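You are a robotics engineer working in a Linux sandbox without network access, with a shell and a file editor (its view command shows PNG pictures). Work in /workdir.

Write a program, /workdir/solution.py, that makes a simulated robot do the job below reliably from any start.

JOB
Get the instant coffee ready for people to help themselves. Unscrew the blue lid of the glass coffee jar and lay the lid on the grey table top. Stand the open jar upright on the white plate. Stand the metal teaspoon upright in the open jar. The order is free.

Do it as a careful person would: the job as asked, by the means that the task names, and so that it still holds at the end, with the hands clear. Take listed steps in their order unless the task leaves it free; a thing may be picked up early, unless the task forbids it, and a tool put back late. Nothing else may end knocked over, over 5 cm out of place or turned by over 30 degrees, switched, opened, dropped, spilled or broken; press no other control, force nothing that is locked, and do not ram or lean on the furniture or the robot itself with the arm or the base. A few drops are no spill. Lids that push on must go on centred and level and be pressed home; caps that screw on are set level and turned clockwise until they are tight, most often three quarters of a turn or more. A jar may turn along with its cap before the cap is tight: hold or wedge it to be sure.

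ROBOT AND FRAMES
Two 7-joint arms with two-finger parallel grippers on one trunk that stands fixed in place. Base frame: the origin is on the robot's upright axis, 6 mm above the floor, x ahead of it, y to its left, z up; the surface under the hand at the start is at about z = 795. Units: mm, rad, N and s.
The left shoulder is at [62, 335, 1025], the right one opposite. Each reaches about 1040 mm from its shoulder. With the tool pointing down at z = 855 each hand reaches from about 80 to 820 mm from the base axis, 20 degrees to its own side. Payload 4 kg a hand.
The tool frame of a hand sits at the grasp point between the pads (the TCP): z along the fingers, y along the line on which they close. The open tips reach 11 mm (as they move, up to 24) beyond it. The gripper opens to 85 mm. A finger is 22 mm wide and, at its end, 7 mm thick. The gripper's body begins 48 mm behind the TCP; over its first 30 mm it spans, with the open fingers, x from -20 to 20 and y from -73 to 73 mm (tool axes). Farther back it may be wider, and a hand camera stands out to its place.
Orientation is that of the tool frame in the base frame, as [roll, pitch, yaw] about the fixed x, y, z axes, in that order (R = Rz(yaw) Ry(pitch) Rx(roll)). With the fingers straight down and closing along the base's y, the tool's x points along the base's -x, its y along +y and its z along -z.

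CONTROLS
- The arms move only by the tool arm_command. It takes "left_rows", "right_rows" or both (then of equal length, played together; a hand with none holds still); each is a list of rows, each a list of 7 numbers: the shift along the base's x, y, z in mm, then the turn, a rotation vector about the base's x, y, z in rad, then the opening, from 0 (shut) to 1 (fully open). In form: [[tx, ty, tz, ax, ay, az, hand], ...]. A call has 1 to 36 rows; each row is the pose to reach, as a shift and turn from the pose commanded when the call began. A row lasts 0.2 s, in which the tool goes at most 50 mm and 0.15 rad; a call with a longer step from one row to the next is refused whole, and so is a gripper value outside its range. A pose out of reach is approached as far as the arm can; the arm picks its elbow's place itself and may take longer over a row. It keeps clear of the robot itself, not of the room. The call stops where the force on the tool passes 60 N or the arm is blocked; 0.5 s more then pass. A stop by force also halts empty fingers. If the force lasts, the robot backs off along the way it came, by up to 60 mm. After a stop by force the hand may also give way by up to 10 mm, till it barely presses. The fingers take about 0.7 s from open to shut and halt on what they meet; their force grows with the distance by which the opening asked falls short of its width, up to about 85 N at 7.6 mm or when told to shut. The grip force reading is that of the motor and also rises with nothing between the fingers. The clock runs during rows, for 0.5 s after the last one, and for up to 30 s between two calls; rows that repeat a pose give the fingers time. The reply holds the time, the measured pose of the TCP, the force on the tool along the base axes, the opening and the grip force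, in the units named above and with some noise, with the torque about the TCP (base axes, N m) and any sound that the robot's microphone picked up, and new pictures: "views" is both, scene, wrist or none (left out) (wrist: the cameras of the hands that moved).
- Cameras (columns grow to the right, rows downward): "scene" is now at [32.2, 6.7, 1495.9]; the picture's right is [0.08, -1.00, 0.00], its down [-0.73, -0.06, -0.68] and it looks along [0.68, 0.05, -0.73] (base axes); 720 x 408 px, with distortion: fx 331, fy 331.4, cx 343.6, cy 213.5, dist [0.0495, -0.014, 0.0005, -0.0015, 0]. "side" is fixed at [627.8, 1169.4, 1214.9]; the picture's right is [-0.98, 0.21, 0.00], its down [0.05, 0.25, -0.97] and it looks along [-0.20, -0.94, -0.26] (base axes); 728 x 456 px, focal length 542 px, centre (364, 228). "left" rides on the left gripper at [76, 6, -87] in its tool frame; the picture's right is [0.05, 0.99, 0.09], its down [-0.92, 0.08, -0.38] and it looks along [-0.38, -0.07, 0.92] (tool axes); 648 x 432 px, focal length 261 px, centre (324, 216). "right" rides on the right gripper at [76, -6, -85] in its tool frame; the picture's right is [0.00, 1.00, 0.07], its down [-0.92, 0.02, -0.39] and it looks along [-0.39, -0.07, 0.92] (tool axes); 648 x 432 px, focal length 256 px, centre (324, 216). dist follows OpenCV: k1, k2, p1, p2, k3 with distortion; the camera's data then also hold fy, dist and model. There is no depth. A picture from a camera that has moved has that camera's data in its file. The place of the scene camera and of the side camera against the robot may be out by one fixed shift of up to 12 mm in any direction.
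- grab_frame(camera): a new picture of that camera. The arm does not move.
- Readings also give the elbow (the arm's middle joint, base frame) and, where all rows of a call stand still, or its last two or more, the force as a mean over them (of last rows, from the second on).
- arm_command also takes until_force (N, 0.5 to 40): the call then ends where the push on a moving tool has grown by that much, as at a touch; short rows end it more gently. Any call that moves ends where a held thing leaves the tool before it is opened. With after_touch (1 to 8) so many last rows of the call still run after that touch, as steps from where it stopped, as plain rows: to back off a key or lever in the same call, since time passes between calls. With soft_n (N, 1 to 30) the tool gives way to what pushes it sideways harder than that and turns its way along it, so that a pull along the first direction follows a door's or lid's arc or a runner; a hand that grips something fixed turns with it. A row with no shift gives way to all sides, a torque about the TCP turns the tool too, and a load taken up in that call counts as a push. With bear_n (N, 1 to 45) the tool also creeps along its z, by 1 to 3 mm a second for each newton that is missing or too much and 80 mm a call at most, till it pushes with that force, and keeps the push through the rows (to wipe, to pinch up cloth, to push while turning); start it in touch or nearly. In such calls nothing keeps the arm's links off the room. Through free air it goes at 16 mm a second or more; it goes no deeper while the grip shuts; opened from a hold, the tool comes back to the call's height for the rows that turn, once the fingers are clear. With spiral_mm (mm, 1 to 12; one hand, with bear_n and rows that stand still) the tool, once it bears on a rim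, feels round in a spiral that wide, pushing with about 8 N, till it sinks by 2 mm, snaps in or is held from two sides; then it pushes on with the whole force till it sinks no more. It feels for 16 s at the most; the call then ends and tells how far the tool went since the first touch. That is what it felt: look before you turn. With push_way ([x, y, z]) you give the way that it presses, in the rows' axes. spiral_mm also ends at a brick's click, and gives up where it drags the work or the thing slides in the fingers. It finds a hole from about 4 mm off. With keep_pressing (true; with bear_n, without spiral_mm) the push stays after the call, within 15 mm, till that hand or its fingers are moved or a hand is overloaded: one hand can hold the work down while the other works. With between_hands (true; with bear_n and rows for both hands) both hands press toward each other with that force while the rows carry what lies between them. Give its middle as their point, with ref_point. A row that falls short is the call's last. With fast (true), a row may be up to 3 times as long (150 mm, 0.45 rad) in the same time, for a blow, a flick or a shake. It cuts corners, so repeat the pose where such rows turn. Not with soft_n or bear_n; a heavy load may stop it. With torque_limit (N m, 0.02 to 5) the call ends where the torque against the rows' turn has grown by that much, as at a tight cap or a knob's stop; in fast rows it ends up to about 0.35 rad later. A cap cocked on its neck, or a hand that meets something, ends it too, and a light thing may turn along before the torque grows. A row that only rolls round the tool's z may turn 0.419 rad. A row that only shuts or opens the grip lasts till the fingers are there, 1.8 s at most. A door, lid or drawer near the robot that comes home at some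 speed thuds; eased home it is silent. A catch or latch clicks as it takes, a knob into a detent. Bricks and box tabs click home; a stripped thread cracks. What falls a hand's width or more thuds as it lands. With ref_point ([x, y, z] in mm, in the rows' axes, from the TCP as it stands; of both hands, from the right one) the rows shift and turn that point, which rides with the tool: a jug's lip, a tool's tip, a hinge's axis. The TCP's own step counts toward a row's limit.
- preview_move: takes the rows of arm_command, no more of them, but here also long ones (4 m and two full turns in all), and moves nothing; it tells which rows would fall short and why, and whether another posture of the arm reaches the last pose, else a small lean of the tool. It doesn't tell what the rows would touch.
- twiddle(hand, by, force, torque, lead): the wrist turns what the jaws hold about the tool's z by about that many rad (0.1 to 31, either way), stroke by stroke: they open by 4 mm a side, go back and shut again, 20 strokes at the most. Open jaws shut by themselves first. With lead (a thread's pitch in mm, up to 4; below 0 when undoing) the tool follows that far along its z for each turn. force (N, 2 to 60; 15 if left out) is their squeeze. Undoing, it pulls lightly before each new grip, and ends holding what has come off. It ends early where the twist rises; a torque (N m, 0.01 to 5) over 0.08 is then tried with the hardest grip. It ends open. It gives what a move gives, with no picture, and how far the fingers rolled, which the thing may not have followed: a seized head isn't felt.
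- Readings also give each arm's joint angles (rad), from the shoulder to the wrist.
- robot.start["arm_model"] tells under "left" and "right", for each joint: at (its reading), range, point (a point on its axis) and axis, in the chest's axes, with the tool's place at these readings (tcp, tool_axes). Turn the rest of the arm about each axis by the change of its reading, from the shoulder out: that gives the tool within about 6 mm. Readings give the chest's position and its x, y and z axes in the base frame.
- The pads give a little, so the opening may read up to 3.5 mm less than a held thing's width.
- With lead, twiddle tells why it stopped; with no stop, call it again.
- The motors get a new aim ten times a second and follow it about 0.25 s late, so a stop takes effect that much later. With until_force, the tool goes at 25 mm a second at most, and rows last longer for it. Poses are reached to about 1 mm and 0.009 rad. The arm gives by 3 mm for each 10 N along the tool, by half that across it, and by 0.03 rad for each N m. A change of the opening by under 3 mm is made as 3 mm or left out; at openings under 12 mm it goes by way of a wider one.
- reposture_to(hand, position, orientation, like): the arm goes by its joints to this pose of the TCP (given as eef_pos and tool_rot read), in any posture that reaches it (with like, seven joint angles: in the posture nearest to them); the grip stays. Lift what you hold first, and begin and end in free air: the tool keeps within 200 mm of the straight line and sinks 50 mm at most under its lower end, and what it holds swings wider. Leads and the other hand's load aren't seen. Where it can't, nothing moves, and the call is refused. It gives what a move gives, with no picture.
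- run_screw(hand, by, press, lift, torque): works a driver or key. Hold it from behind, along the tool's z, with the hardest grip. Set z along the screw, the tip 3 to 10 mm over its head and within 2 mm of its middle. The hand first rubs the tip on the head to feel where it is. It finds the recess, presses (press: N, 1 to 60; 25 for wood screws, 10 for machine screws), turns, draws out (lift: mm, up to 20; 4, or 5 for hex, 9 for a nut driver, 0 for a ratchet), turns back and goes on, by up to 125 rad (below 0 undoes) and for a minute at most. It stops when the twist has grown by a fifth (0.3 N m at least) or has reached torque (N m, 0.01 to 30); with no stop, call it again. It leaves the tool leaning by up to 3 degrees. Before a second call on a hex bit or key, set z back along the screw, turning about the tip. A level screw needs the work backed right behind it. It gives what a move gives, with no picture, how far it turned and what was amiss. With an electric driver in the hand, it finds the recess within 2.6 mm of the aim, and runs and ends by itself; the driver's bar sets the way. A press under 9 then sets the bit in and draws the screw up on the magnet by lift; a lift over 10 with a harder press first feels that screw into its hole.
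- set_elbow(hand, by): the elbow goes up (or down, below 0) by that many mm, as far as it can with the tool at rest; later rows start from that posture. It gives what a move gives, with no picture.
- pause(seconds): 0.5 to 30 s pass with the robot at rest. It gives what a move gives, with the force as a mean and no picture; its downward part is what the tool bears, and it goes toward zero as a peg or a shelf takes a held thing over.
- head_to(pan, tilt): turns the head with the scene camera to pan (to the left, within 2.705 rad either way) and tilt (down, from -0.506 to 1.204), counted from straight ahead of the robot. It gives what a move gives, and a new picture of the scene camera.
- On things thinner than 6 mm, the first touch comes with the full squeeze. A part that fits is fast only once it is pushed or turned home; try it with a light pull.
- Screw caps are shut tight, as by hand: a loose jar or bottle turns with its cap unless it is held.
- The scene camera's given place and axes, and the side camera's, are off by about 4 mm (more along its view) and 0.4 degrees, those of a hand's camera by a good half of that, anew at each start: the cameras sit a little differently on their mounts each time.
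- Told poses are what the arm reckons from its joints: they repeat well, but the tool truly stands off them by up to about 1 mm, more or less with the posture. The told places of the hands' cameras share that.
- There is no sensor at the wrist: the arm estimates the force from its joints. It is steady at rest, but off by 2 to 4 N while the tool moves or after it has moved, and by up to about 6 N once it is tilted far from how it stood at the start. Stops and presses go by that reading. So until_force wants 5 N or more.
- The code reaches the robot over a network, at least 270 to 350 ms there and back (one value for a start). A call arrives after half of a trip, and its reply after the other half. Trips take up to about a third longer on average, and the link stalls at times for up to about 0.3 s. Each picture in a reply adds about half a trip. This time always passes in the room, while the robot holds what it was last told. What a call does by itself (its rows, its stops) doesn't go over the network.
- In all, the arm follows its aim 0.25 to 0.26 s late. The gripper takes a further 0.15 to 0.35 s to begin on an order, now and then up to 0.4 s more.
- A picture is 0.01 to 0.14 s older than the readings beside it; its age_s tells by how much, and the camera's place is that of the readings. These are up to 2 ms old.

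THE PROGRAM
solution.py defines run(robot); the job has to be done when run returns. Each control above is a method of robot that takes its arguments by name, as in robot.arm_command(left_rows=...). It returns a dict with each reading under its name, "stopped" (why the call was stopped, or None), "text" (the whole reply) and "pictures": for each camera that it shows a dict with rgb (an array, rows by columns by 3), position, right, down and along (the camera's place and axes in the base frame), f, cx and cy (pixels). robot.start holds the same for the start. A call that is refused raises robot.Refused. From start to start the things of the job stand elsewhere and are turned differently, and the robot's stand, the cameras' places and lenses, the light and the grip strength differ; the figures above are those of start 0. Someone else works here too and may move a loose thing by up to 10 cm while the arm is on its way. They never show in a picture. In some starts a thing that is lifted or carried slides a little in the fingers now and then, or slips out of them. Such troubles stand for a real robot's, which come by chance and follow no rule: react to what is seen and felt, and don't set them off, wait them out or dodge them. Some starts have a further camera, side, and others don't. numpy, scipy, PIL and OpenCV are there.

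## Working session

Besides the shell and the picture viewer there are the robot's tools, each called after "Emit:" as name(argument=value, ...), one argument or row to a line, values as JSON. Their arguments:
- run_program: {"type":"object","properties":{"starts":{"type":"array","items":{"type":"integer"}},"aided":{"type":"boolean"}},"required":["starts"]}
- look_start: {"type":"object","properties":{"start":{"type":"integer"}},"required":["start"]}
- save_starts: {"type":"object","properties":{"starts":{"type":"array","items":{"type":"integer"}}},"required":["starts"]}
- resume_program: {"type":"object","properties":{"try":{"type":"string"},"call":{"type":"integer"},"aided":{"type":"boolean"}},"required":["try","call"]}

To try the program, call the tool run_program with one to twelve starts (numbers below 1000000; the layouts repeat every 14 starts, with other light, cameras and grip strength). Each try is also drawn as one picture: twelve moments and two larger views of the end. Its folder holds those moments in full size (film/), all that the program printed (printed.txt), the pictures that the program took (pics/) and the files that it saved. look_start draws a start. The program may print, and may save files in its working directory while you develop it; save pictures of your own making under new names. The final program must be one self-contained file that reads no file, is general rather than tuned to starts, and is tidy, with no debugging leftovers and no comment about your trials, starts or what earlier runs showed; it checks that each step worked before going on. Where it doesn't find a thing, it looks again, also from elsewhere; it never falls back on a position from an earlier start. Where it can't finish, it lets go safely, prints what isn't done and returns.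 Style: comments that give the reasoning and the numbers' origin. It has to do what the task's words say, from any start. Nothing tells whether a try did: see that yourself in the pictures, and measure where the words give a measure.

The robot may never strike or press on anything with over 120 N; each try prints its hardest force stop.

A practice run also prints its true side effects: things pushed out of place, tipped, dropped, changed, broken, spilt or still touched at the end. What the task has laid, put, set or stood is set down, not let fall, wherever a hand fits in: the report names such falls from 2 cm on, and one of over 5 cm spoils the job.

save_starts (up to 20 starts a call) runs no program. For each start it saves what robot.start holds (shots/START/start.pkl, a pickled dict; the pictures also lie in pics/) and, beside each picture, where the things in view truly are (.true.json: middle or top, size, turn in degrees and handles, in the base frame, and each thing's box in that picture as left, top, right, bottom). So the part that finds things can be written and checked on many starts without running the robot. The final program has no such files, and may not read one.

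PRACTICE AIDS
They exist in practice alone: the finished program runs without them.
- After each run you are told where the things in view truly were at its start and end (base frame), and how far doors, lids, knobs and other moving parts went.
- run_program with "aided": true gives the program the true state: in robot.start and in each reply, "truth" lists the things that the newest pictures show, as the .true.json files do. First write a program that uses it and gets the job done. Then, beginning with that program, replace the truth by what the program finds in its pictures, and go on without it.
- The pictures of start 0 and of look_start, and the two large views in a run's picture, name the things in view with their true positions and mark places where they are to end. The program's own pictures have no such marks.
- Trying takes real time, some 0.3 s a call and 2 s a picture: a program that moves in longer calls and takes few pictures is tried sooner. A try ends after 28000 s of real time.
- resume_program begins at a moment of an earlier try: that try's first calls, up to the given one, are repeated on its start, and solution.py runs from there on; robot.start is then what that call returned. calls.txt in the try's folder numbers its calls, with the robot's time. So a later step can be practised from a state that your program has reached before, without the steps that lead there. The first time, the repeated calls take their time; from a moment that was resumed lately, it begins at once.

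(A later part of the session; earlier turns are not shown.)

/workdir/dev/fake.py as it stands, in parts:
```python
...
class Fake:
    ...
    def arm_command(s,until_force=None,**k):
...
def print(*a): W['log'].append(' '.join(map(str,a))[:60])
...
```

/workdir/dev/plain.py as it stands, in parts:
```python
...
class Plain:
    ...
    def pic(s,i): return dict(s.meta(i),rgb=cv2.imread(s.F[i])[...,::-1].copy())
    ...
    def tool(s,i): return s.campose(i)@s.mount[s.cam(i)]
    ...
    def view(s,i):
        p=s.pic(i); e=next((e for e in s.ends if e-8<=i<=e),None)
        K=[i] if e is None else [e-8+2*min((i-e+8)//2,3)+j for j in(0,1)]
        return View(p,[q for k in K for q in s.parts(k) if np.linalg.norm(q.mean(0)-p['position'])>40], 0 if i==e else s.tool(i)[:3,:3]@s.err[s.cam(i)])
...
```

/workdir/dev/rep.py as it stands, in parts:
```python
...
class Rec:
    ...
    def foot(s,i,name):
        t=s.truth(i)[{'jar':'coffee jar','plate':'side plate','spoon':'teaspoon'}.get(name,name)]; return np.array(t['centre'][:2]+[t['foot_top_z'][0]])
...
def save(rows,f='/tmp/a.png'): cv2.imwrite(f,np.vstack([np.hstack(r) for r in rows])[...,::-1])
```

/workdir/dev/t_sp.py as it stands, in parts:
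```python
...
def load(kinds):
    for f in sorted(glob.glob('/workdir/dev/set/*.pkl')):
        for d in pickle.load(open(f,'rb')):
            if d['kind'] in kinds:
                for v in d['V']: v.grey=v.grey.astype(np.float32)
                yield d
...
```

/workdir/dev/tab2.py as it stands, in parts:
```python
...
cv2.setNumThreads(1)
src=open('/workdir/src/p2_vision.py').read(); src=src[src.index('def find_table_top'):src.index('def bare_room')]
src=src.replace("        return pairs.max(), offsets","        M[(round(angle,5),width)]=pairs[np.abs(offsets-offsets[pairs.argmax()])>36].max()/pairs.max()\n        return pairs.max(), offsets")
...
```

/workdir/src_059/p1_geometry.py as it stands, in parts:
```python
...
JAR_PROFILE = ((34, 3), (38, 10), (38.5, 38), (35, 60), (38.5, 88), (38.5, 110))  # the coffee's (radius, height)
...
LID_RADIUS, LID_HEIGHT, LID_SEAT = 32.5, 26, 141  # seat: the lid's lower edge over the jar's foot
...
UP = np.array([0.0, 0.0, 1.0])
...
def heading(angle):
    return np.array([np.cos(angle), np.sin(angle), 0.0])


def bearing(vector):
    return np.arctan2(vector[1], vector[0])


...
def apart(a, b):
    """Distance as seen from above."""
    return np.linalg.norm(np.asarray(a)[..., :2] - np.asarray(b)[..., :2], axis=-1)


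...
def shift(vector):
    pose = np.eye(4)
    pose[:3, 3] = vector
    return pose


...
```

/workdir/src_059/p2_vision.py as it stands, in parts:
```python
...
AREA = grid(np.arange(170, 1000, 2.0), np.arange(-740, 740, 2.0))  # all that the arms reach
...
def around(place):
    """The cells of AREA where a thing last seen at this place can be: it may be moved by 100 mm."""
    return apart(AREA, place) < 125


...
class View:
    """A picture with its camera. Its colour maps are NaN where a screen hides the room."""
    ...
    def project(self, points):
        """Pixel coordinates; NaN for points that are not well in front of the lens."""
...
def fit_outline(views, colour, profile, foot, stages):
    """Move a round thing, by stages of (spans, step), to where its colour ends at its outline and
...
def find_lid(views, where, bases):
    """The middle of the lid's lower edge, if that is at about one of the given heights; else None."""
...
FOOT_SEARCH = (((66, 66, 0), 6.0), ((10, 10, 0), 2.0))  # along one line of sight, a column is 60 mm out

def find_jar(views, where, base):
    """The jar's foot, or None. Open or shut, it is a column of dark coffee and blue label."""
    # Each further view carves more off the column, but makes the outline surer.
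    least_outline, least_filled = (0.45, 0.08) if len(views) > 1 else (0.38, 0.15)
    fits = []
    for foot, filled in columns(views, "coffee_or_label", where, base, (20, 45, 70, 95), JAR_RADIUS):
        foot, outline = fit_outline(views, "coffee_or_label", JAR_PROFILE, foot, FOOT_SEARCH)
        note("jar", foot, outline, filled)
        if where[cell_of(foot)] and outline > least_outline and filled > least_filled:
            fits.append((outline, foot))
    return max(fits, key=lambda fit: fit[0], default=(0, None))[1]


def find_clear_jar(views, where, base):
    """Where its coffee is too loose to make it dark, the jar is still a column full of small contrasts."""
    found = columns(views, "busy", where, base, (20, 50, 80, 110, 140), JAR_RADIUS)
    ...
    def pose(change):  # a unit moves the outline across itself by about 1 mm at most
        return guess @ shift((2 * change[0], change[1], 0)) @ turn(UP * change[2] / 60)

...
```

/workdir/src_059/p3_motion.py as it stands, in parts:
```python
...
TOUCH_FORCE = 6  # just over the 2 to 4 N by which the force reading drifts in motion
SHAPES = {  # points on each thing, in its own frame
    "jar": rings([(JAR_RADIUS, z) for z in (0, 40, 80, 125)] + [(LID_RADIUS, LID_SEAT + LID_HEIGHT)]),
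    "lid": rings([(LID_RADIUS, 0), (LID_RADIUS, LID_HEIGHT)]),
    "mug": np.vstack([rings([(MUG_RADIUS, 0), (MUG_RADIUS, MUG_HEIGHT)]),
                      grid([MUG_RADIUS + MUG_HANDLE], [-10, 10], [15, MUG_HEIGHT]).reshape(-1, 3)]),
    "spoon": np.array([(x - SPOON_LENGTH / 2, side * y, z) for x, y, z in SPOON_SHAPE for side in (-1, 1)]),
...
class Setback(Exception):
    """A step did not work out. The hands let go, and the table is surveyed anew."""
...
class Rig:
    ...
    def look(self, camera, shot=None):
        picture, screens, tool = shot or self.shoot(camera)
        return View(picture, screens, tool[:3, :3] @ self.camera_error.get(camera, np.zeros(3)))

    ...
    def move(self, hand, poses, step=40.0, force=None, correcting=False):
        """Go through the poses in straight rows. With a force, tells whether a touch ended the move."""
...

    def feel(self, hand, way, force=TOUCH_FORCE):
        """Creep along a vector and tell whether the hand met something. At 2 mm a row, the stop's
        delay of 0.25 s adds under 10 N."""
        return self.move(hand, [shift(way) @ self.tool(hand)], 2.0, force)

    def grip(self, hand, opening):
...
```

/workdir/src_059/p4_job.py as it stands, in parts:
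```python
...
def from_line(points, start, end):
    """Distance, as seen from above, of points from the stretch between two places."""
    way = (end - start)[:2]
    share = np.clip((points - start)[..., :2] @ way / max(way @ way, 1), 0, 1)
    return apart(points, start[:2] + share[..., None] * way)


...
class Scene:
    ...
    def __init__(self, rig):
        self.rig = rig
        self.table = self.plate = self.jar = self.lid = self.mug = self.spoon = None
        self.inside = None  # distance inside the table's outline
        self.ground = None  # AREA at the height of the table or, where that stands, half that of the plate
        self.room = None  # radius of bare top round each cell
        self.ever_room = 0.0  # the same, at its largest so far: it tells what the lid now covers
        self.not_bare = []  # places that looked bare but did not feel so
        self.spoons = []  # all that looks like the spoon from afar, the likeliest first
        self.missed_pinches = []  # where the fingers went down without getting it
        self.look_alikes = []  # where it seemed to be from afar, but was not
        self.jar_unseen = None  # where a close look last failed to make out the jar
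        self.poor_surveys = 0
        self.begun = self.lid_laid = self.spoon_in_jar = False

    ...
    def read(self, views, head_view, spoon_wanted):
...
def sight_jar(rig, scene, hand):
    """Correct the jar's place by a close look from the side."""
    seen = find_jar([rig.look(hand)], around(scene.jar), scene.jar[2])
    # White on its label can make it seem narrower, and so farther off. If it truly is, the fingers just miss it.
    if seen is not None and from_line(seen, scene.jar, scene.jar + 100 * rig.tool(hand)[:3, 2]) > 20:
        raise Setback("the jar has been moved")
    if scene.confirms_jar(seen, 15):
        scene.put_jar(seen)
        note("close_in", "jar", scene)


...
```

View /tmp/a.png

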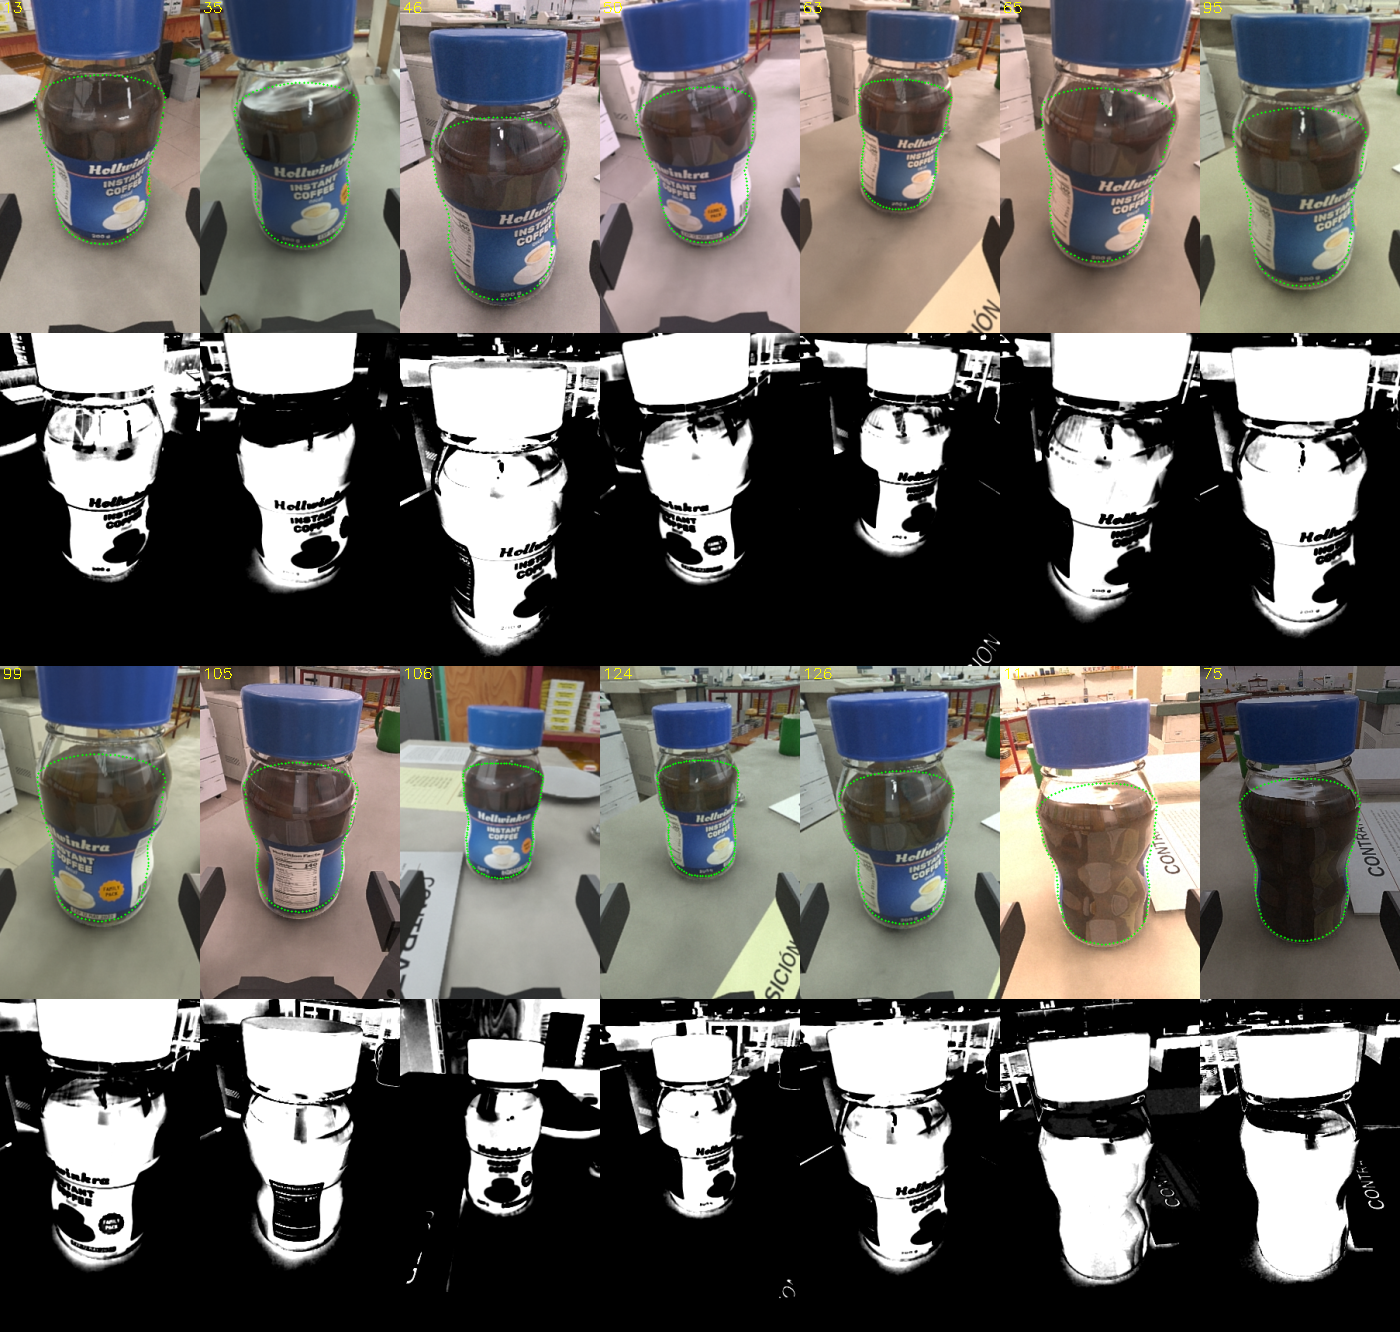

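```bash
cd /workdir && cat > dev/t_side4.py <<'E'
exec(open('/workdir/dev/plain.py').read())
from multiprocessing import Pool
cv2.setNumThreads(1)
D=pickle.load(open('/workdir/dev/side2.pkl','rb'))
LP=((LID_RADIUS, 0), (LID_RADIUS - 1, LID_HEIGHT - 2), (LID_RADIUS - 3, LID_HEIGHT))
def one(k):
    d=D[k]; V=View(d['pic'],d['screens'],d['corr']); foot=d['foot']; N=[]
    globals()['note']=lambda k,*a:N.append(a)
    seen=find_jar([V],around(foot),foot[2]); best=max([n[1] for n in N],default=0)
    a=heading(bearing(d['T'][:3,2])); b=np.cross(UP,a); M=np.array([a,b])
    loc,sc=fit_outline([V],'coffee_or_label',JAR_PROFILE,foot,FOOT_SEARCH[1:])
    lid,ls=fit_outline([V],'blue',LP,foot+LID_SEAT*UP,FOOT_SEARCH[1:])
    rng=np.random.default_rng(k); F=[]
    for _ in range(30):
        e=foot+rng.uniform(18,100)*heading(rng.uniform(0,7))
        l2,s2=fit_outline([V],'coffee_or_label',JAR_PROFILE,e,FOOT_SEARCH[1:])
        l3,s3=fit_outline([V],'blue',LP,e+LID_SEAT*UP,FOOT_SEARCH[1:])
        F.append([*M@(e-foot),*M@(l2-foot),s2,*M@(l3-foot),s3])
    return dict(k=k,stage=d['stage'],seen=None if seen is None else M@(seen-foot),best=best,loc=M@(loc-foot),sc=sc,lid=M@(lid-foot),ls=ls,F=np.array(F))
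R=Pool(2).map(one,range(len(D))); pickle.dump(R,open('/tmp/R.pkl','wb'))
np.set_printoptions(precision=2,suppress=True)
for st in (0,1):
    Q=[r for r in R if r['stage']==st]
    for key in('loc','lid'):
        A=np.array([r[key] for r in Q]); print(st,key,np.percentile(A,[0,5,50,95,100],axis=0).T.round(1).tolist())
    print(' ls',np.percentile([r['ls'] for r in Q],[0,5,25,50,100]),' ratio',np.sort([r['sc']/max(r['best'],.01) for r in Q])[:6])
    F=np.vstack([np.c_[r['F'],r['F'][:,4]/max(r['best'],.01),np.full(30,r['k'])] for r in Q])
    bad=(abs(F[:,3])>7)|(F[:,2]>14)
    for th in(.7,.8,.9,1): print('  false',th,(bad&(F[:,8]>th)&(F[:,4]>.36)).sum(),len(F))
    print(F[bad&(F[:,8]>.8)&(F[:,4]>.36)][:20])
E
python dev/t_side4.py
```

```text
0 loc [[-7.3, -4.3, -2.5, 3.3, 9.8], [-2.8, -1.7, -0.0, 1.8, 4.0]]
0 lid [[-12.6, -7.4, -1.0, 12.4, 14.9], [-2.8, -2.2, -0.2, 1.7, 3.4]]
 ls [0.5  0.74 0.79 0.85 1.1 ]  ratio [0.9  0.91 0.94 0.96 0.96 0.96]
  false 0.7 81 2550
  false 0.8 16 2550
  false 0.9 9 2550
  false 1 3 2550
[[ 28.34   7.09  16.74   1.22   0.46  17.46  -1.73   0.26   0.81  10.  ]
 [ 42.05 -15.13  36.32  -3.89   0.48  45.18 -10.58   0.28   0.99  44.  ]
 [ 47.33 -14.22  38.82  -4.86   0.44  45.06 -10.08   0.27   0.9   44.  ]
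 [ 44.02 -17.56  37.48  -4.7    0.45  58.37 -12.44   0.26   0.92  45.  ]
 [ 60.93  -5.9   61.3  -11.3    0.42  59.94   8.49   0.37   1.1   63.  ]
 [ 22.61 -12.17  32.41  -5.1    0.38  14.92  -1.44   0.53   1.    63.  ]
 [ 22.46   8.54  28.45  -4.13   0.37  11.72   0.88   0.55   0.99  64.  ]
 [ 26.21  -2.01  15.09  -0.84   0.54  14.24  -2.91   0.4    0.83  74.  ]
 [ 32.3  -21.89  38.6   -9.22   0.45  21.28 -11.91   0.26   0.8   78.  ]
 [-20.81   9.65 -11.18  13.94   0.43 -14.33  -2.1    0.4    0.84  98.  ]
 [ 19.59 -16.89  19.06   0.07   0.47  18.72  -0.29   0.72   0.83 116.  ]
 [ 15.88 -10.29  18.74   0.06   0.47   8.84  -0.25   0.82   0.84 116.  ]
 [ 18.39  -0.87  31.54  -2.05   0.46   6.24   2.04   0.72   1.   124.  ]
 [ 25.58   5.93  33.56  -3.27   0.46   9.2    1.5    0.59   1.02 125.  ]
 [ 34.62  10.11  33.84  -3.29   0.45  21.95   4.12   0.34   1.   125.  ]
 [-23.26   8.4  -16.22  15.08   0.41 -17.89  -3.2    0.41   0.81 149.  ]]
1 loc [[-6.3, -5.2, 0.7, 9.3, 9.9], [-3.2, -1.5, 0.1, 2.0, 2.7]]
1 lid [[-9.0, -6.2, 1.7, 9.6, 13.6], [-4.5, -2.6, -0.4, 1.3, 2.2]]
 ls [0.41 0.62 0.69 0.82 1.2 ]  ratio [0.81 0.97 0.97 0.98 0.98 0.98]
  false 0.7 82 2460
  false 0.8 72 2460
  false 0.9 60 2460
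  false 1 16 2460
[[-21.81  12.26  -8.89  14.34   0.41 -19.28   2.67   0.27   0.94   3.  ]
 [ 56.36   5.74  44.19   9.2    0.39  52.42  13.27   0.25   0.9    3.  ]
 [ 19.16  -7.27  31.1   -5.74   0.43  10.09   0.74   0.77   0.98   3.  ]
 [ 42.15  -5.05  31.88  -5.9    0.4   26.88  -6.13   0.39   0.93   3.  ]
 [ 27.62 -12.26  29.21  -3.67   0.42  20.47  -3.2    0.45   0.96   5.  ]
 [ 52.57  15.42  41.58  10.78   0.41  42.7   12.43   0.28   0.93   5.  ]
 [ 20.56  14.29  30.67  12.27   0.39  13.84   4.35   0.55   0.89   5.  ]
 [ 19.43 -14.64  27.8   -5.53   0.44  25.02  -6.76   0.14   0.99  13.  ]
 [ 20.37 -12.82  25.68  -4.52   0.45  16.12  -1.84   0.15   0.99  13.  ]
 [ 30.9  -13.68  26.17  -8.43   0.41  44.2  -11.98   0.56   0.84  33.  ]
 [ 22.7  -10.85  27.96  -7.92   0.43  11.86  -3.67   0.68   0.87  33.  ]
 [ 22.47  -1.97  28.46  -7.63   0.43   8.09  -3.07   0.65   0.99  46.  ]
 [ 25.67 -13.37  32.34  -9.67   0.43  20.41  -6.41   0.41   0.99  46.  ]
 [-33.58  16.32 -19.73  15.29   0.38 -34.12   7.59   0.23   0.93  50.  ]
 [ 30.09  24.62  33.47   8.35   0.39  15.06  20.39   0.12   0.95  50.  ]
 [ 51.38   6.45  37.52   7.45   0.39  41.98   8.65   0.28   1.02  52.  ]
 [ 38.9    1.99  36.88   7.01   0.4   38.56   7.68   0.27   1.04  52.  ]
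 [ 32.01   2.76  36.38  -6.68   0.37  34.14 -10.58   0.22   0.94  65.  ]
 [ 38.73 -17.44  39.74 -11.67   0.39  48.11 -14.18   0.21   0.98  65.  ]
 [ 15.84  -9.93  26.42  -5.03   0.38   7.04  -1.53   0.8    0.87  69.  ]]
```

```bash
cd /workdir && cat > /tmp/t.py <<'E'
exec(open('/workdir/dev/plain.py').read())
P=Plain('059_start138'); print([(i,os.path.basename(P.F[i])) for i in P.close])
globals()['note']=lambda k,*a:print('   ',k,a)
rows=[]
for i in P.close:
    T=P.tool(i)
    if T[2,2]<-.85 and T[2,3]>990 and len(rows)<2:
        lid=np.r_[T[:2,3],796+LID_SEAT]; V=P.view(i); print(i,T[:3,3].round(),T[:3,2].round(2))
        seen=find_lid([V],apart(AREA,lid)<30,[lid[2]]); print(seen)
        im=P.pic(i)['rgb']
        for q in V.project(SHAPES['lid']+lid):
            if np.isfinite(q).all(): cv2.circle(im,tuple(np.round(q).astype(int)),1,(0,255,0),-1)
        rows.append([im,(np.nan_to_num(V.blue,nan=.5)*255).astype(np.uint8)[...,None].repeat(3,2)])
save(rows)
E
python /tmp/t.py
```

```text
[(9, '032_left.png'), (19, '064_left.png'), (20, '066_left.png'), (21, '075_right.png'), (31, '115_left.png'), (32, '117_left.png'), (42, '146_left.png'), (43, '148_left.png'), (44, '153_right.png'), (45, '178_right.png'), (55, '212_right.png'), (56, '234_right.png'), (57, '235_left.png'), (58, '239_left.png')]
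21 [ 650.  -39. 1031.] [ 0.  0. -1.]
    lid (array([634.5, -60. , 937. ]), np.float64(0.5024176267819984), np.float32(0.6316721))
None
44 [ 650.  -37. 1029.] [ 0.  0. -1.]
    lid (array([652.2, -40. , 937. ]), np.float64(0.9520250286972314), np.float32(0.91307825))
[652.2 -40.  937. ]
```

View /tmp/a.png

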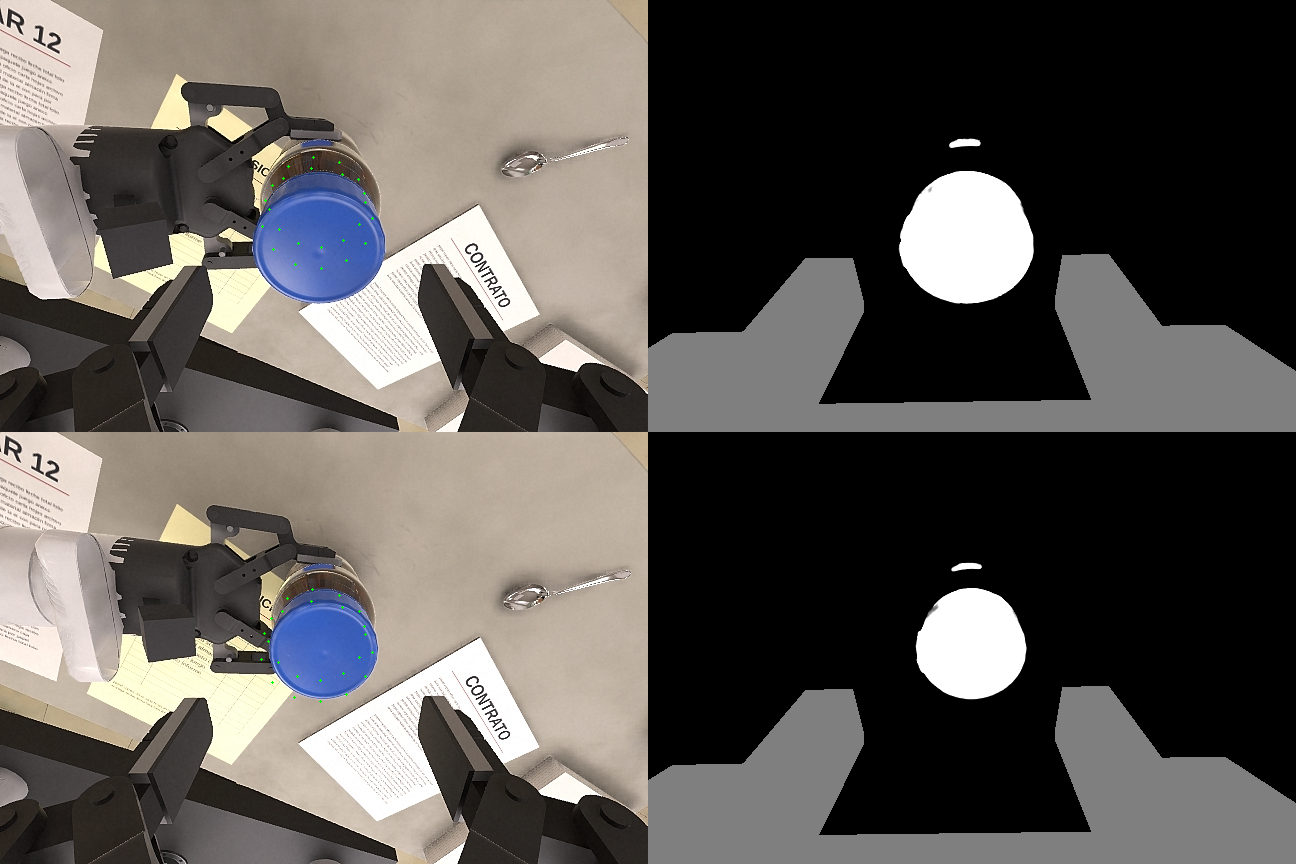

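```bash
cd /workdir && sed -n 62,90p runs/059_start138/calls.txt; ls runs/059_start138; cat dev/resume.py; cat dev/hooks.py; cat mk.sh fin.sh
```

```text
62 176.0 s arm_command
63 178.3 s arm_command
64 179.9 s arm_command
65 181.7 s arm_command
66 183.2 s arm_command
67 187.2 s reposture_to
68 190.6 s reposture_to
69 194.8 s reposture_to
70 197.4 s reposture_to
71 201.9 s reposture_to
72 206.3 s reposture_to
73 206.7 s grab_frame
74 207.1 s grab_frame
75 209.4 s reposture_to
76 211.6 s reposture_to
77 211.9 s grab_frame
78 212.4 s grab_frame
79 214.9 s reposture_to
80 217.3 s reposture_to
81 217.7 s grab_frame
82 218.2 s grab_frame
83 221.2 s reposture_to
84 224.0 s reposture_to
85 224.3 s grab_frame
86 224.9 s grab_frame
87 225.7 s grab_frame
88 241.6 s reposture_to
89 245.9 s reposture_to
90 249.2 s reposture_to
calls.txt
film
film.png
pics
printed.txt
solution.py

Scene.lid_on_table=lambda self:True

# ---- development hooks: provoke rare states, chosen by layout ----
_H={'n':0}
def _layout(): 
    t=_TRUTH['side plate']['centre']; return _H.setdefault('L',min(((646,331,'spoon_near'),(636,339,'spoon_side'),(751,166,'lid_plate'),(717,375,'spoon_left'),(746,177,'lid_paper'),(691,-9,''),(694,361,'')),key=lambda p:apart(p[:2],t))[2])
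_ss=stand_spoon; _ll=lay_lid
def stand_spoon(rig,scene,hand):
    L=_layout()
    if L.startswith('spoon') and not _H['n']:
        _H['n']=1; p=insertion(rig,hand,scene.jar,rig.loads[hand][1])[0]
        off={'spoon_near':(-50,-45,0),'spoon_side':(10,-62,0),'spoon_left':(-220,80,-120)}[L]
        rig.travel(hand,shift(off)@p); rig.release(hand,20); raise Setback('HOOK dropped the spoon')
    _ss(rig,scene,hand)
def lay_lid(rig,scene):
    L=_layout(); hand=rig.holder('lid')
    if L.startswith('lid') and not _H['n']:
        _H['n']=1; to=scene.plate+(-75,15,0) if L=='lid_plate' else np.array([430.,100,scene.table])
        T=rig.tool(hand); d=to-T[:3,3]; d[2]=0
        rig.move(hand,[rig.leaning(hand,shift(d)@T,.5)]); rig.release(hand); raise Setback('HOOK dropped the lid')
    _ll(rig,scene)
#!/bin/sh
cd /workdir; cat src/p[0-9]*.py dev/wrap.py > solution.py; python -m py_compile solution.py
#!/bin/sh
cd /workdir; cat src/p[0-9]*.py | grep -v '^ *note(' > solution.py; python -m py_compile solution.py; awk 'length>120{print FILENAME": "FNR": "length}' solution.py; python -m pyflakes solution.py 2>/dev/null; wc -l solution.py
```

```bash
cd /workdir && sed -n 44,66p runs/059_start138/calls.txt; cat dev/wrap.py; grep -l "set_jar_down" runs/*/log.txt | wc -l; grep -h "set_jar_down" runs/04[0-8]*/log.txt | cut -c1-260 | head -20
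```

```text
44 120.0 s grab_frame
45 138.3 s reposture_to
46 142.5 s reposture_to
47 145.8 s reposture_to
48 146.1 s grab_frame
49 150.1 s arm_command
50 150.4 s grab_frame
51 154.3 s arm_command
52 156.4 s arm_command
53 158.2 s arm_command
54 160.6 s arm_command
55 162.2 s arm_command
56 166.1 s reposture_to
57 166.4 s grab_frame
58 168.7 s arm_command
59 171.0 s arm_command
60 172.7 s arm_command
61 174.4 s arm_command
62 176.0 s arm_command
63 178.3 s arm_command
64 179.9 s arm_command
65 181.7 s arm_command
66 183.2 s arm_command


# ======================= development wrapper (not part of the final program) =======================
import pickle, time, traceback
np.set_printoptions(precision=1, suppress=True, linewidth=250, legacy='1.25')
_LOG = open('log.txt', 'w') if not globals().get('OFFLINE') else None
_TRUTH = {}
def _fmt(x):
    if isinstance(x, (float, np.floating)): return '%.2f' % x
    if isinstance(x, (list, tuple)): return '(' + ' '.join(map(_fmt, x)) + ')'
    return str(x)
def _err(scene, name):
    t = _TRUTH.get({'jar': 'coffee jar', 'plate': 'side plate', 'spoon': 'teaspoon'}.get(name, name)); v = getattr(scene, name)
    if v is None: return name + ' None'
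    p = v[:3, 3] if v.ndim == 2 else v
    if not t: return f'{name} {p}' + (' yaw %.0f' % np.degrees(bearing(v[:, 0])) if v.ndim == 2 else '')
    return f"{name} {p} err {p - np.array(t['centre'][:2] + [t['foot_top_z'][0]])}" + (' dyaw %.0f' % np.degrees(wrap(bearing(v[:, 0]) - np.radians(t['yaw']))) if v.ndim == 2 else '')
def note(*a):
    if a[0] == 'survey': a = ('SURVEY z', a[1].table, *[_err(a[1], n) + ';' for n in ('jar', 'lid', 'plate', 'spoon', 'mug')])
    if a[0] == 'close_in': a = ('CLOSE', _err(a[2], a[1]))
    print(' '.join(map(_fmt, a)), file=_LOG, flush=True)
class _Spy:
    def __init__(s, r): s.r = r; s.start = r.start; s.Refused = r.Refused; s.n = 0; s.rec = [('start', {}, s.pack(r.start))]; s.see(r.start)
    def pack(s, o):
        o = dict(o); o['pictures'] = {k: dict(v, rgb=cv2.imencode('.png', v['rgb'])[1].tobytes()) for k, v in (o.get('pictures') or {}).items()}; return o
    def see(s, o):
        for t in o.get('truth') or []:
            old = _TRUTH.get(t['name']); _TRUTH[t['name']] = t
            if 'centre' in t and old and (np.abs(np.subtract(t['centre'], old['centre'])).max() > 2 or abs(t.get('tilt', 0) - old.get('tilt', 0)) > 2): note('   TRUTH', t['name'], t['centre'], t.get('yaw'), t.get('tilt'))
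    def __getattr__(s, name):
        def f(**k):
            s.n += 1
            try: o = getattr(s.r, name)(**k)
            except s.r.Refused as e:
                note(f'#{s.n}', name, 'REFUSED', str(e)[:200]); s.rec.append((name, k, str(e))); raise
            s.rec.append((name, k, s.pack(o)))
            h = k.get('hand') or ('left' if 'left_rows' in k else 'right'); who = '/'.join(x.name for x in traceback.extract_stack()[-5:-1] if x.name not in ('call', 'run', '_real_run'))
            if 'time_s' in o:
                note(f'#{s.n} t{o["time_s"]:.0f}', who, h[0].upper(), np.array(o[h + '_eef_pos']), 'F', np.array(o[h + '_ft_force']), 'w', o[h + '_grip_width'], o[h + '_grasp_force'], 'q', np.array(o[h + '_joint angles']), 'STOP ' + o['stopped'][:150] if o['stopped'] else '', *[f'{x}={o[x]}' for x in o if 'sound' in x or 'hear' in x])
            else: note(f'#{s.n}', name, k)
            s.see(o)
            return o
        return f
_real_run = run
def run(robot):
    spy = _Spy(robot); t0 = time.time(); c0 = time.process_time()
    try: _real_run(spy)
    finally:
        pickle.dump(spy.rec, open('rec.pkl', 'wb')); print('calls', spy.n, 'real %.0f cpu %.0f' % (time.time() - t0, time.process_time() - c0))
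56
#31 t92 set_jar_down/feel/move L [629.3 -16.2 879.9] F [0.8 0.5 1.9] w 77.20 67.80 q [ 0.1  1.1 -0.1  1.7  1.3 -1.2 -0.4] STOP stopped in row 19 (left hand): the force on the tool changed by as much as was asked; the commanded pose now lies on the row's line, 
#54 t193 set_jar_down/feel/move L [749.9 313.9 879.4] F [ 2.8  0.1 -0.7] w 74.30 68.60 q [-0.3  1.1  0.1  1.7  1.1 -1.3 -0.4] STOP stopped in row 25 (left hand): the force on the tool changed by as much as was asked; the commanded pose now lies on the row's li
#31 t93 set_jar_down/feel/move R [628.5  37.1 874.8] F [ 1.8  5.5 -7.7] w 74.80 59.50 q [ 0.1  1.1 -0.2  1.8  1.1 -1.1 -0.2] STOP stopped in row 17 (right hand): the force on the tool changed by as much as was asked; the commanded pose now lies on the row's li
#53 t177 set_jar_down/feel/move R [750.2 163.8 878.7] F [ 1.8  5.1 -7.8] w 74.80 59.40 q [ 0.5  1.1 -0.2  1.4  0.2 -0.8  0. ] STOP stopped in row 24 (right hand): the force on the tool changed by as much as was asked; the commanded pose now lies on the row's l
#31 t94 set_jar_down/feel/move L [629.5   3.5 858.2] F [ 0.3  0.1 -4.8] w 74.80 73.80 q [ 0.   1.1 -0.1  1.8  1.2 -1.2 -0.2] STOP stopped in row 22 (left hand): the force on the tool changed by as much as was asked; the commanded pose now lies on the row's lin
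#54 t191 set_jar_down/feel/move L [804.5 272.5 866.7] F [ 1.4  1.  -1.9] w 73.20 64.10 q [-0.2  1.1  0.   1.6  0.9 -1.2 -0.4] STOP stopped in row 22 (left hand): the force on the tool changed by as much as was asked; the commanded pose now lies on the row's li
#60 t160 set_jar_down/feel/move R [660.8 176.3 879.2] F [-0.6  0.9 -2.2] w 74.00 83.70 q [ 0.3  1.2 -0.3  1.5  0.9 -0.9 -0.2] STOP stopped in row 23 (right hand): the force on the tool changed by as much as was asked; the commanded pose now lies on the row's l
#51 t164 set_jar_down/feel/move R [ 429.  -228.1  873.8] F [-0.2  0.5 -7.5] w 72.00 45.20 q [-0.4  1.   0.2  2.   2.  -1.6 -0.1] STOP stopped in row 21 (right hand): the force on the tool changed by as much as was asked; the commanded pose now lies on the row'
#31 t96 set_jar_down/feel/move L [568.6  83.8 866.3] F [ 0.6  2.  -2.8] w 73.60 63.00 q [-0.1  1.1  0.   1.9  1.5 -1.4 -0.2] STOP stopped in row 23 (left hand): the force on the tool changed by as much as was asked; the commanded pose now lies on the row's lin
#59 t190 set_jar_down/feel/move L [717.9 380.5 872.7] F [ 1.7  0.7 -4.4] w 73.60 62.20 q [-0.5  1.1  0.1  1.6  1.3 -1.4 -0.4] STOP stopped in row 23 (left hand): the force on the tool changed by as much as was asked; the commanded pose now lies on the row's li
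```

```bash
cd /workdir && cat > solution.py <<'E'
def run(robot):
    def show(t,s): print(t,s['time_s'],s['left_eef_pos'],s['left_ft_force'],s['left_moment'],s['left_grip_width'],s['stopped'])
    show('start',robot.start)
    for k in range(3):
        s=robot.arm_command(left_rows=[[0,0,-2*(i+1),0,0,0,0] for i in range(25 if k<2 else 8)],until_force=6); show('feel',s)
E
grep -h "set_jar_down/feel" runs/0[2-4]*/log.txt | grep -o "stopped in row [0-9]*" | awk '{print $4}' | sort -n | uniq -c | tr '\n' ';'
```

```text
      1 3;      4 4;      2 10;      1 17;      2 19;      4 20;      3 21;     18 22;     13 23;      2 24;      2 25;
```

Emit:
resume_program(
  try="059_start138",
  call=54,
)

```text
start 138: the program ran to its end; ended at 169 s after 3 calls; force stops 0; side effects: coffee jar is still touched; picture: runs/060_start138/film.png
truly, at the start (base frame, mm): coffee jar middle [724.0, -82.0, 877.0], turned -116.0 degrees; sorting table top top [610.0, -96.0, 796.0], turned -97.0 degrees; side plate middle [804.0, 267.0, 806.0], turned 74.0 degrees; teaspoon middle [770.0, -281.0, 803.0], turned 128.0 degrees; lid middle [724.0, -82.0, 950.0], turned -72.0 degrees; original contract middle [508.0, -266.0, 798.0], turned -118.0 degrees; requisition form middle [507.0, 47.0, 796.0], its own corners [[391.0, 180.0, 796.0], [349.0, -32.0, 796.0], [623.0, -85.0, 796.0], [665.0, 127.0, 796.0]], 100% lying open; circular middle [540.0, 315.0, 796.0], its own corners [[408.0, 433.0, 796.0], [393.0, 217.0, 796.0], [672.0, 198.0, 796.0], [687.0, 413.0, 796.0]], 100% lying open
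truly, at the end (base frame, mm): coffee jar middle [651.0, -41.0, 877.0], turned -124.0 degrees; sorting table top top [610.0, -96.0, 796.0], turned -97.0 degrees; side plate middle [804.0, 267.0, 806.0], turned 74.0 degrees; teaspoon middle [770.0, -281.0, 803.0], turned 128.0 degrees; lid middle [652.0, -41.0, 950.0], turned -80.0 degrees; requisition form middle [507.0, 47.0, 796.0], its own corners [[391.0, 180.0, 796.0], [349.0, -32.0, 796.0], [623.0, -85.0, 796.0], [665.0, 127.0, 796.0]], 100% lying open; original contract middle [508.0, -266.0, 798.0], turned -118.0 degrees; circular middle [540.0, 315.0, 796.0], its own corners [[408.0, 433.0, 796.0], [393.0, 217.0, 796.0], [672.0, 198.0, 796.0], [687.0, 413.0, 796.0]], 100% lying open; blank paper block middle [418.0, -545.0, 811.0], turned -98.0 degrees; mug middle [713.0, -593.0, 843.0], turned -46.0 degrees
start 160.6 [649.1, -36.2, 901.4] [3.0, -3.0, -5.2] [0.03, -0.07, -0.37] 74.8 None
feel 162.2 [649.4, -36.9, 897.9] [1.6, 2.7, -6.6] [-0.43, -0.15, -0.58] 74.8 stopped in row 3 (left hand): the force on the tool changed by as much as was asked; the commanded pose now lies on the row's line, as far along as the tool got
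feel 167.2 [649.9, -37.3, 862.8] [0.6, 1.8, -2.9] [-0.28, -0.01, -0.28] 74.8 stopped in row 21 (left hand): the force on the tool changed by as much as was asked; the commanded pose now lies on the row's line, as far along as the tool got
feel 168.8 [650.0, -37.3, 862.8] [-1.6, 1.5, -3.5] [-0.46, -0.18, -0.08] 74.8 stopped in row 4 (left hand): the force on the tool changed by as much as was asked; the commanded pose now lies on the row's line, as far along as the tool got
```

```bash
cd /workdir && cp dev/final_059.py solution.py; cat runs/0{26,41,42,49,50,53,58,59}_*/printed.txt | sed 's/in row [0-9]* //; s/(\(left\|right\) hand)//' | cut -c1-80 | sort | uniq -c | sort -rn; grep -n "feel(\|TOUCH_FORCE" src/p4_job.py; grep -h "STOP stopped in row [1-5] .*force on the tool changed" runs/0[1-5]*/log.txt | awk '{print $3}' | sort | uniq -c
```

```text
     94 Done: the lid lies on the table, and the jar stands on the plate with the spoon 
     51 Setback: the spoon is not where it was
     36 Setback: stopped : the held thing left the tool; the commanded pose is now the m
     22 Setback: the fingers missed the spoon
     18 Setback: the spoon was not picked up
     15 Setback: the jar is not where it was
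     15 Setback: the jar has been moved
      2 Setback: the spoon did not go down into the jar
      2 Setback: the spoon could not be passed on as it was held
      2 Not done: the spoon was not stood in the jar
      1 Setback: the spoon has slipped out
      1 Setback: the spoon cannot be brought over the jar
      1 Setback: the right hand fell short of its aim
      1 Setback: the right arm has no clear way
      1 Setback: the lid is not where it was
      1 Setback: no bare table top for the lid is within reach
238:        touched = rig.move(hand, [poses[1], shift(-22 * UP) @ poses[1]], 2.0, TOUCH_FORCE)
264:        rig.move(hand, poses, 5.0, TOUCH_FORCE)  # the plate's rim may stop a finger up to 10 mm short
289:    if rig.move(hand, poses[2:], 5.0, TOUCH_FORCE):
298:        if not rig.move(hand, [rig.above(hand, seat, 20)], 3.0, 2 * TOUCH_FORCE):
462:        if rig.move(hand, jar_approach(scene.jar, azimuth)[stage:stage + 2], 10.0, TOUCH_FORCE):
499:    rig.feel(hand, (level - 12 - foot[2]) * UP)  # with no touch by then, it stands and the pads slide on it
714:    if rig.move(hand, [near], 4.0, TOUCH_FORCE) or not rig.feel(hand, -36 * UP):
738:            if not rig.move(hand, [near], 4.0, TOUCH_FORCE):
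739:                rig.feel(hand, -36 * UP)
753:    passed = not rig.move(taker, [grip], 5.0, TOUCH_FORCE) and rig.take(taker, "spoon", rig.held(giver))
792:    if rig.move(hand, poses[1:2], 4.0, TOUCH_FORCE):
888:        rig.move(hand, [shift((scene.table - rest[2, 3]) * UP) @ rest], 5.0, TOUCH_FORCE)
      2 leave/move
      2 pick_spoon/touch_down/move
      2 put_down_loads/move
      1 serve_spoon/pick_spoon/move
      9 set_jar_down/feel/move
```

```bash
cd /workdir && python - <<'E'
import re
def sub(f,a,b):
    s=open(f).read(); assert s.count(a)==1,(f,a,s.count(a)); open(f,'w').write(s.replace(a,b))
M,J,V='src/p3_motion.py','src/p4_job.py','src/p2_vision.py'
sub(M,'''    def feel(self, hand, way, force=TOUCH_FORCE):
        """Creep along a vector and tell whether the hand met something. At 2 mm a row, the stop's
        delay of 0.25 s adds under 10 N."""
        return self.move(hand, [shift(way) @ self.tool(hand)], 2.0, force)
''','''    def feel(self, hand, pose, beyond=16):
        """Creep down to a pose in which something should be met, and a little beyond; tells whether it was.
        At 2 mm a row, the stop's delay of 0.25 s adds under 10 N. Where a joint turns round, the force
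        reading can jump as at a touch, so a stop well short of the pose has to come three times."""
        for _ in range(3):
            touched = self.move(hand, [pose, shift(-beyond * UP) @ pose], 2.0, TOUCH_FORCE)
            if self.tool(hand)[2, 3] < pose[2, 3] + 6:
                break
        return touched
''')
sub(J,"touched = rig.move(hand, [poses[1], shift(-22 * UP) @ poses[1]], 2.0, TOUCH_FORCE)","touched = rig.feel(hand, poses[1], 22)")
sub(J,"    rig.feel(hand, (level - 12 - foot[2]) * UP)  # with no touch by then, it stands and the pads slide on it\n",
"    # With no touch 12 mm below its level, it stands and the pads slide on it.\n    rig.feel(hand, shift((level - foot[2]) * UP) @ rig.tool(hand), 12)\n")
sub(J,"or not rig.feel(hand, -36 * UP):","or not rig.feel(hand, grip):")
sub(J,'''            if not rig.move(hand, [near], 4.0, TOUCH_FORCE):
                rig.feel(hand, -36 * UP)
''','''            rig.move(hand, [near], 4.0, TOUCH_FORCE)
            rig.feel(hand, grip)
''')
sub(J,"rig.move(hand, [shift((scene.table - rest[2, 3]) * UP) @ rest], 5.0, TOUCH_FORCE)","rig.feel(hand, shift((scene.table - rest[2, 3]) * UP) @ rest)")

sub(V,'''def find_jar(views, where, base):
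    """The jar's foot, or None. Open or shut, it is a column of dark coffee and blue label."""
''','''def find_jar(views, where, base, expected=None):
    """The jar's foot, or None. Open or shut, it is a column of dark coffee and blue label."""
''')
sub(V,'''            fits.append((outline, foot))
    return max(fits''','''            fits.append((outline, foot))
    if expected is not None:  # with the label's white at its edge, a wrong outline can score a tenth more
        foot, outline = fit_outline(views, "coffee_or_label", JAR_PROFILE, expected, FOOT_SEARCH[1:])
        if outline > least_outline:
            fits.append((1.12 * outline, foot))
    return max(fits''')
sub(J,'''    seen = find_jar([rig.look(hand)], around(scene.jar), scene.jar[2])
    # White on its label can make it seem narrower, and so farther off. If it truly is, the fingers just miss it.
    if seen is not None and from_line(seen, scene.jar, scene.jar + 100 * rig.tool(hand)[:3, 2]) > 20:
        raise Setback("the jar has been moved")
''','''    seen = find_jar([rig.look(hand)], around(scene.jar), scene.jar[2], scene.jar)
    # White on its label can make it seem narrower, and so farther off. If it truly is, the fingers just miss it.
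    aside = seen is not None and from_line(seen, scene.jar, scene.jar + 100 * rig.tool(hand)[:3, 2]) > 20
    if aside and all(apart(seen, place) > 12 for place in scene.jar_alarms):
        scene.jar_alarms.append(seen)
        raise Setback("the jar seems to have been moved")
''')
sub(J,'''        self.poor_surveys = 0
''','''        self.jar_alarms = []  # where close looks have put it instead; each place is checked by one survey
        self.poor_surveys = 0
''')
E
./fin.sh; cat > /tmp/t.py <<'E'
exec(open('/workdir/dev/plain.py').read())
from multiprocessing import Pool
cv2.setNumThreads(1)
D=pickle.load(open('/workdir/dev/side2.pkl','rb'))
def one(k):
    d=D[k]; V=View(d['pic'],d['screens'],d['corr']); foot=d['foot']
    seen=find_jar([V],around(foot),foot[2],foot)
    a=heading(bearing(d['T'][:3,2])); b=np.cross(UP,a)
    return [np.nan]*2 if seen is None else [(seen-foot)@a,(seen-foot)@b]
R=np.array(Pool(2).map(one,range(len(D))))
for k,r in enumerate(R):
    if not (abs(r[0])<10.5 and abs(r[1])<4.5): print(k,D[k]['name'],D[k]['stage'],r)
E
python /tmp/t.py
```

```text
1806 solution.py
126 059_start138 1 [24.9 -4. ]
```

```bash
cd /workdir && cp solution.py dev/final_061.py && cp -r src src_061 && diff dev/final_059.py solution.py | head -80
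```

```text
443c443
< def find_jar(views, where, base):
---
> def find_jar(views, where, base, expected=None):
451a452,455
>     if expected is not None:  # with the label's white at its edge, a wrong outline can score a tenth more
>         foot, outline = fit_outline(views, "coffee_or_label", JAR_PROFILE, expected, FOOT_SEARCH[1:])
>         if outline > least_outline:
>             fits.append((1.12 * outline, foot))
801,804c805,813
<     def feel(self, hand, way, force=TOUCH_FORCE):
<         """Creep along a vector and tell whether the hand met something. At 2 mm a row, the stop's
<         delay of 0.25 s adds under 10 N."""
<         return self.move(hand, [shift(way) @ self.tool(hand)], 2.0, force)
---
>     def feel(self, hand, pose, beyond=16):
>         """Creep down to a pose in which something should be met, and a little beyond; tells whether it was.
>         At 2 mm a row, the stop's delay of 0.25 s adds under 10 N. Where a joint turns round, the force
>         reading can jump as at a touch, so a stop well short of the pose has to come three times."""
>         for _ in range(3):
>             touched = self.move(hand, [pose, shift(-beyond * UP) @ pose], 2.0, TOUCH_FORCE)
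>             if self.tool(hand)[2, 3] < pose[2, 3] + 6:
>                 break
>         return touched
929a939
>         self.jar_alarms = []  # where close looks have put it instead; each place is checked by one survey
1117c1127
<         touched = rig.move(hand, [poses[1], shift(-22 * UP) @ poses[1]], 2.0, TOUCH_FORCE)
---
>         touched = rig.feel(hand, poses[1], 22)
1327c1337
<     seen = find_jar([rig.look(hand)], around(scene.jar), scene.jar[2])
---
>     seen = find_jar([rig.look(hand)], around(scene.jar), scene.jar[2], scene.jar)
1329,1330c1339,1342
<     if seen is not None and from_line(seen, scene.jar, scene.jar + 100 * rig.tool(hand)[:3, 2]) > 20:
<         raise Setback("the jar has been moved")
---
>     aside = seen is not None and from_line(seen, scene.jar, scene.jar + 100 * rig.tool(hand)[:3, 2]) > 20
>     if aside and all(apart(seen, place) > 12 for place in scene.jar_alarms):
>         scene.jar_alarms.append(seen)
>         raise Setback("the jar seems to have been moved")
1376c1388,1389
<     rig.feel(hand, (level - 12 - foot[2]) * UP)  # with no touch by then, it stands and the pads slide on it
---
>     # With no touch 12 mm below its level, it stands and the pads slide on it.
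>     rig.feel(hand, shift((level - foot[2]) * UP) @ rig.tool(hand), 12)
1589c1602
<     if rig.move(hand, [near], 4.0, TOUCH_FORCE) or not rig.feel(hand, -36 * UP):
---
>     if rig.move(hand, [near], 4.0, TOUCH_FORCE) or not rig.feel(hand, grip):
1613,1614c1626,1627
<             if not rig.move(hand, [near], 4.0, TOUCH_FORCE):
<                 rig.feel(hand, -36 * UP)
---
>             rig.move(hand, [near], 4.0, TOUCH_FORCE)
>             rig.feel(hand, grip)
1761c1774
<         rig.move(hand, [shift((scene.table - rest[2, 3]) * UP) @ rest], 5.0, TOUCH_FORCE)
---
>         rig.feel(hand, shift((scene.table - rest[2, 3]) * UP) @ rest)
```

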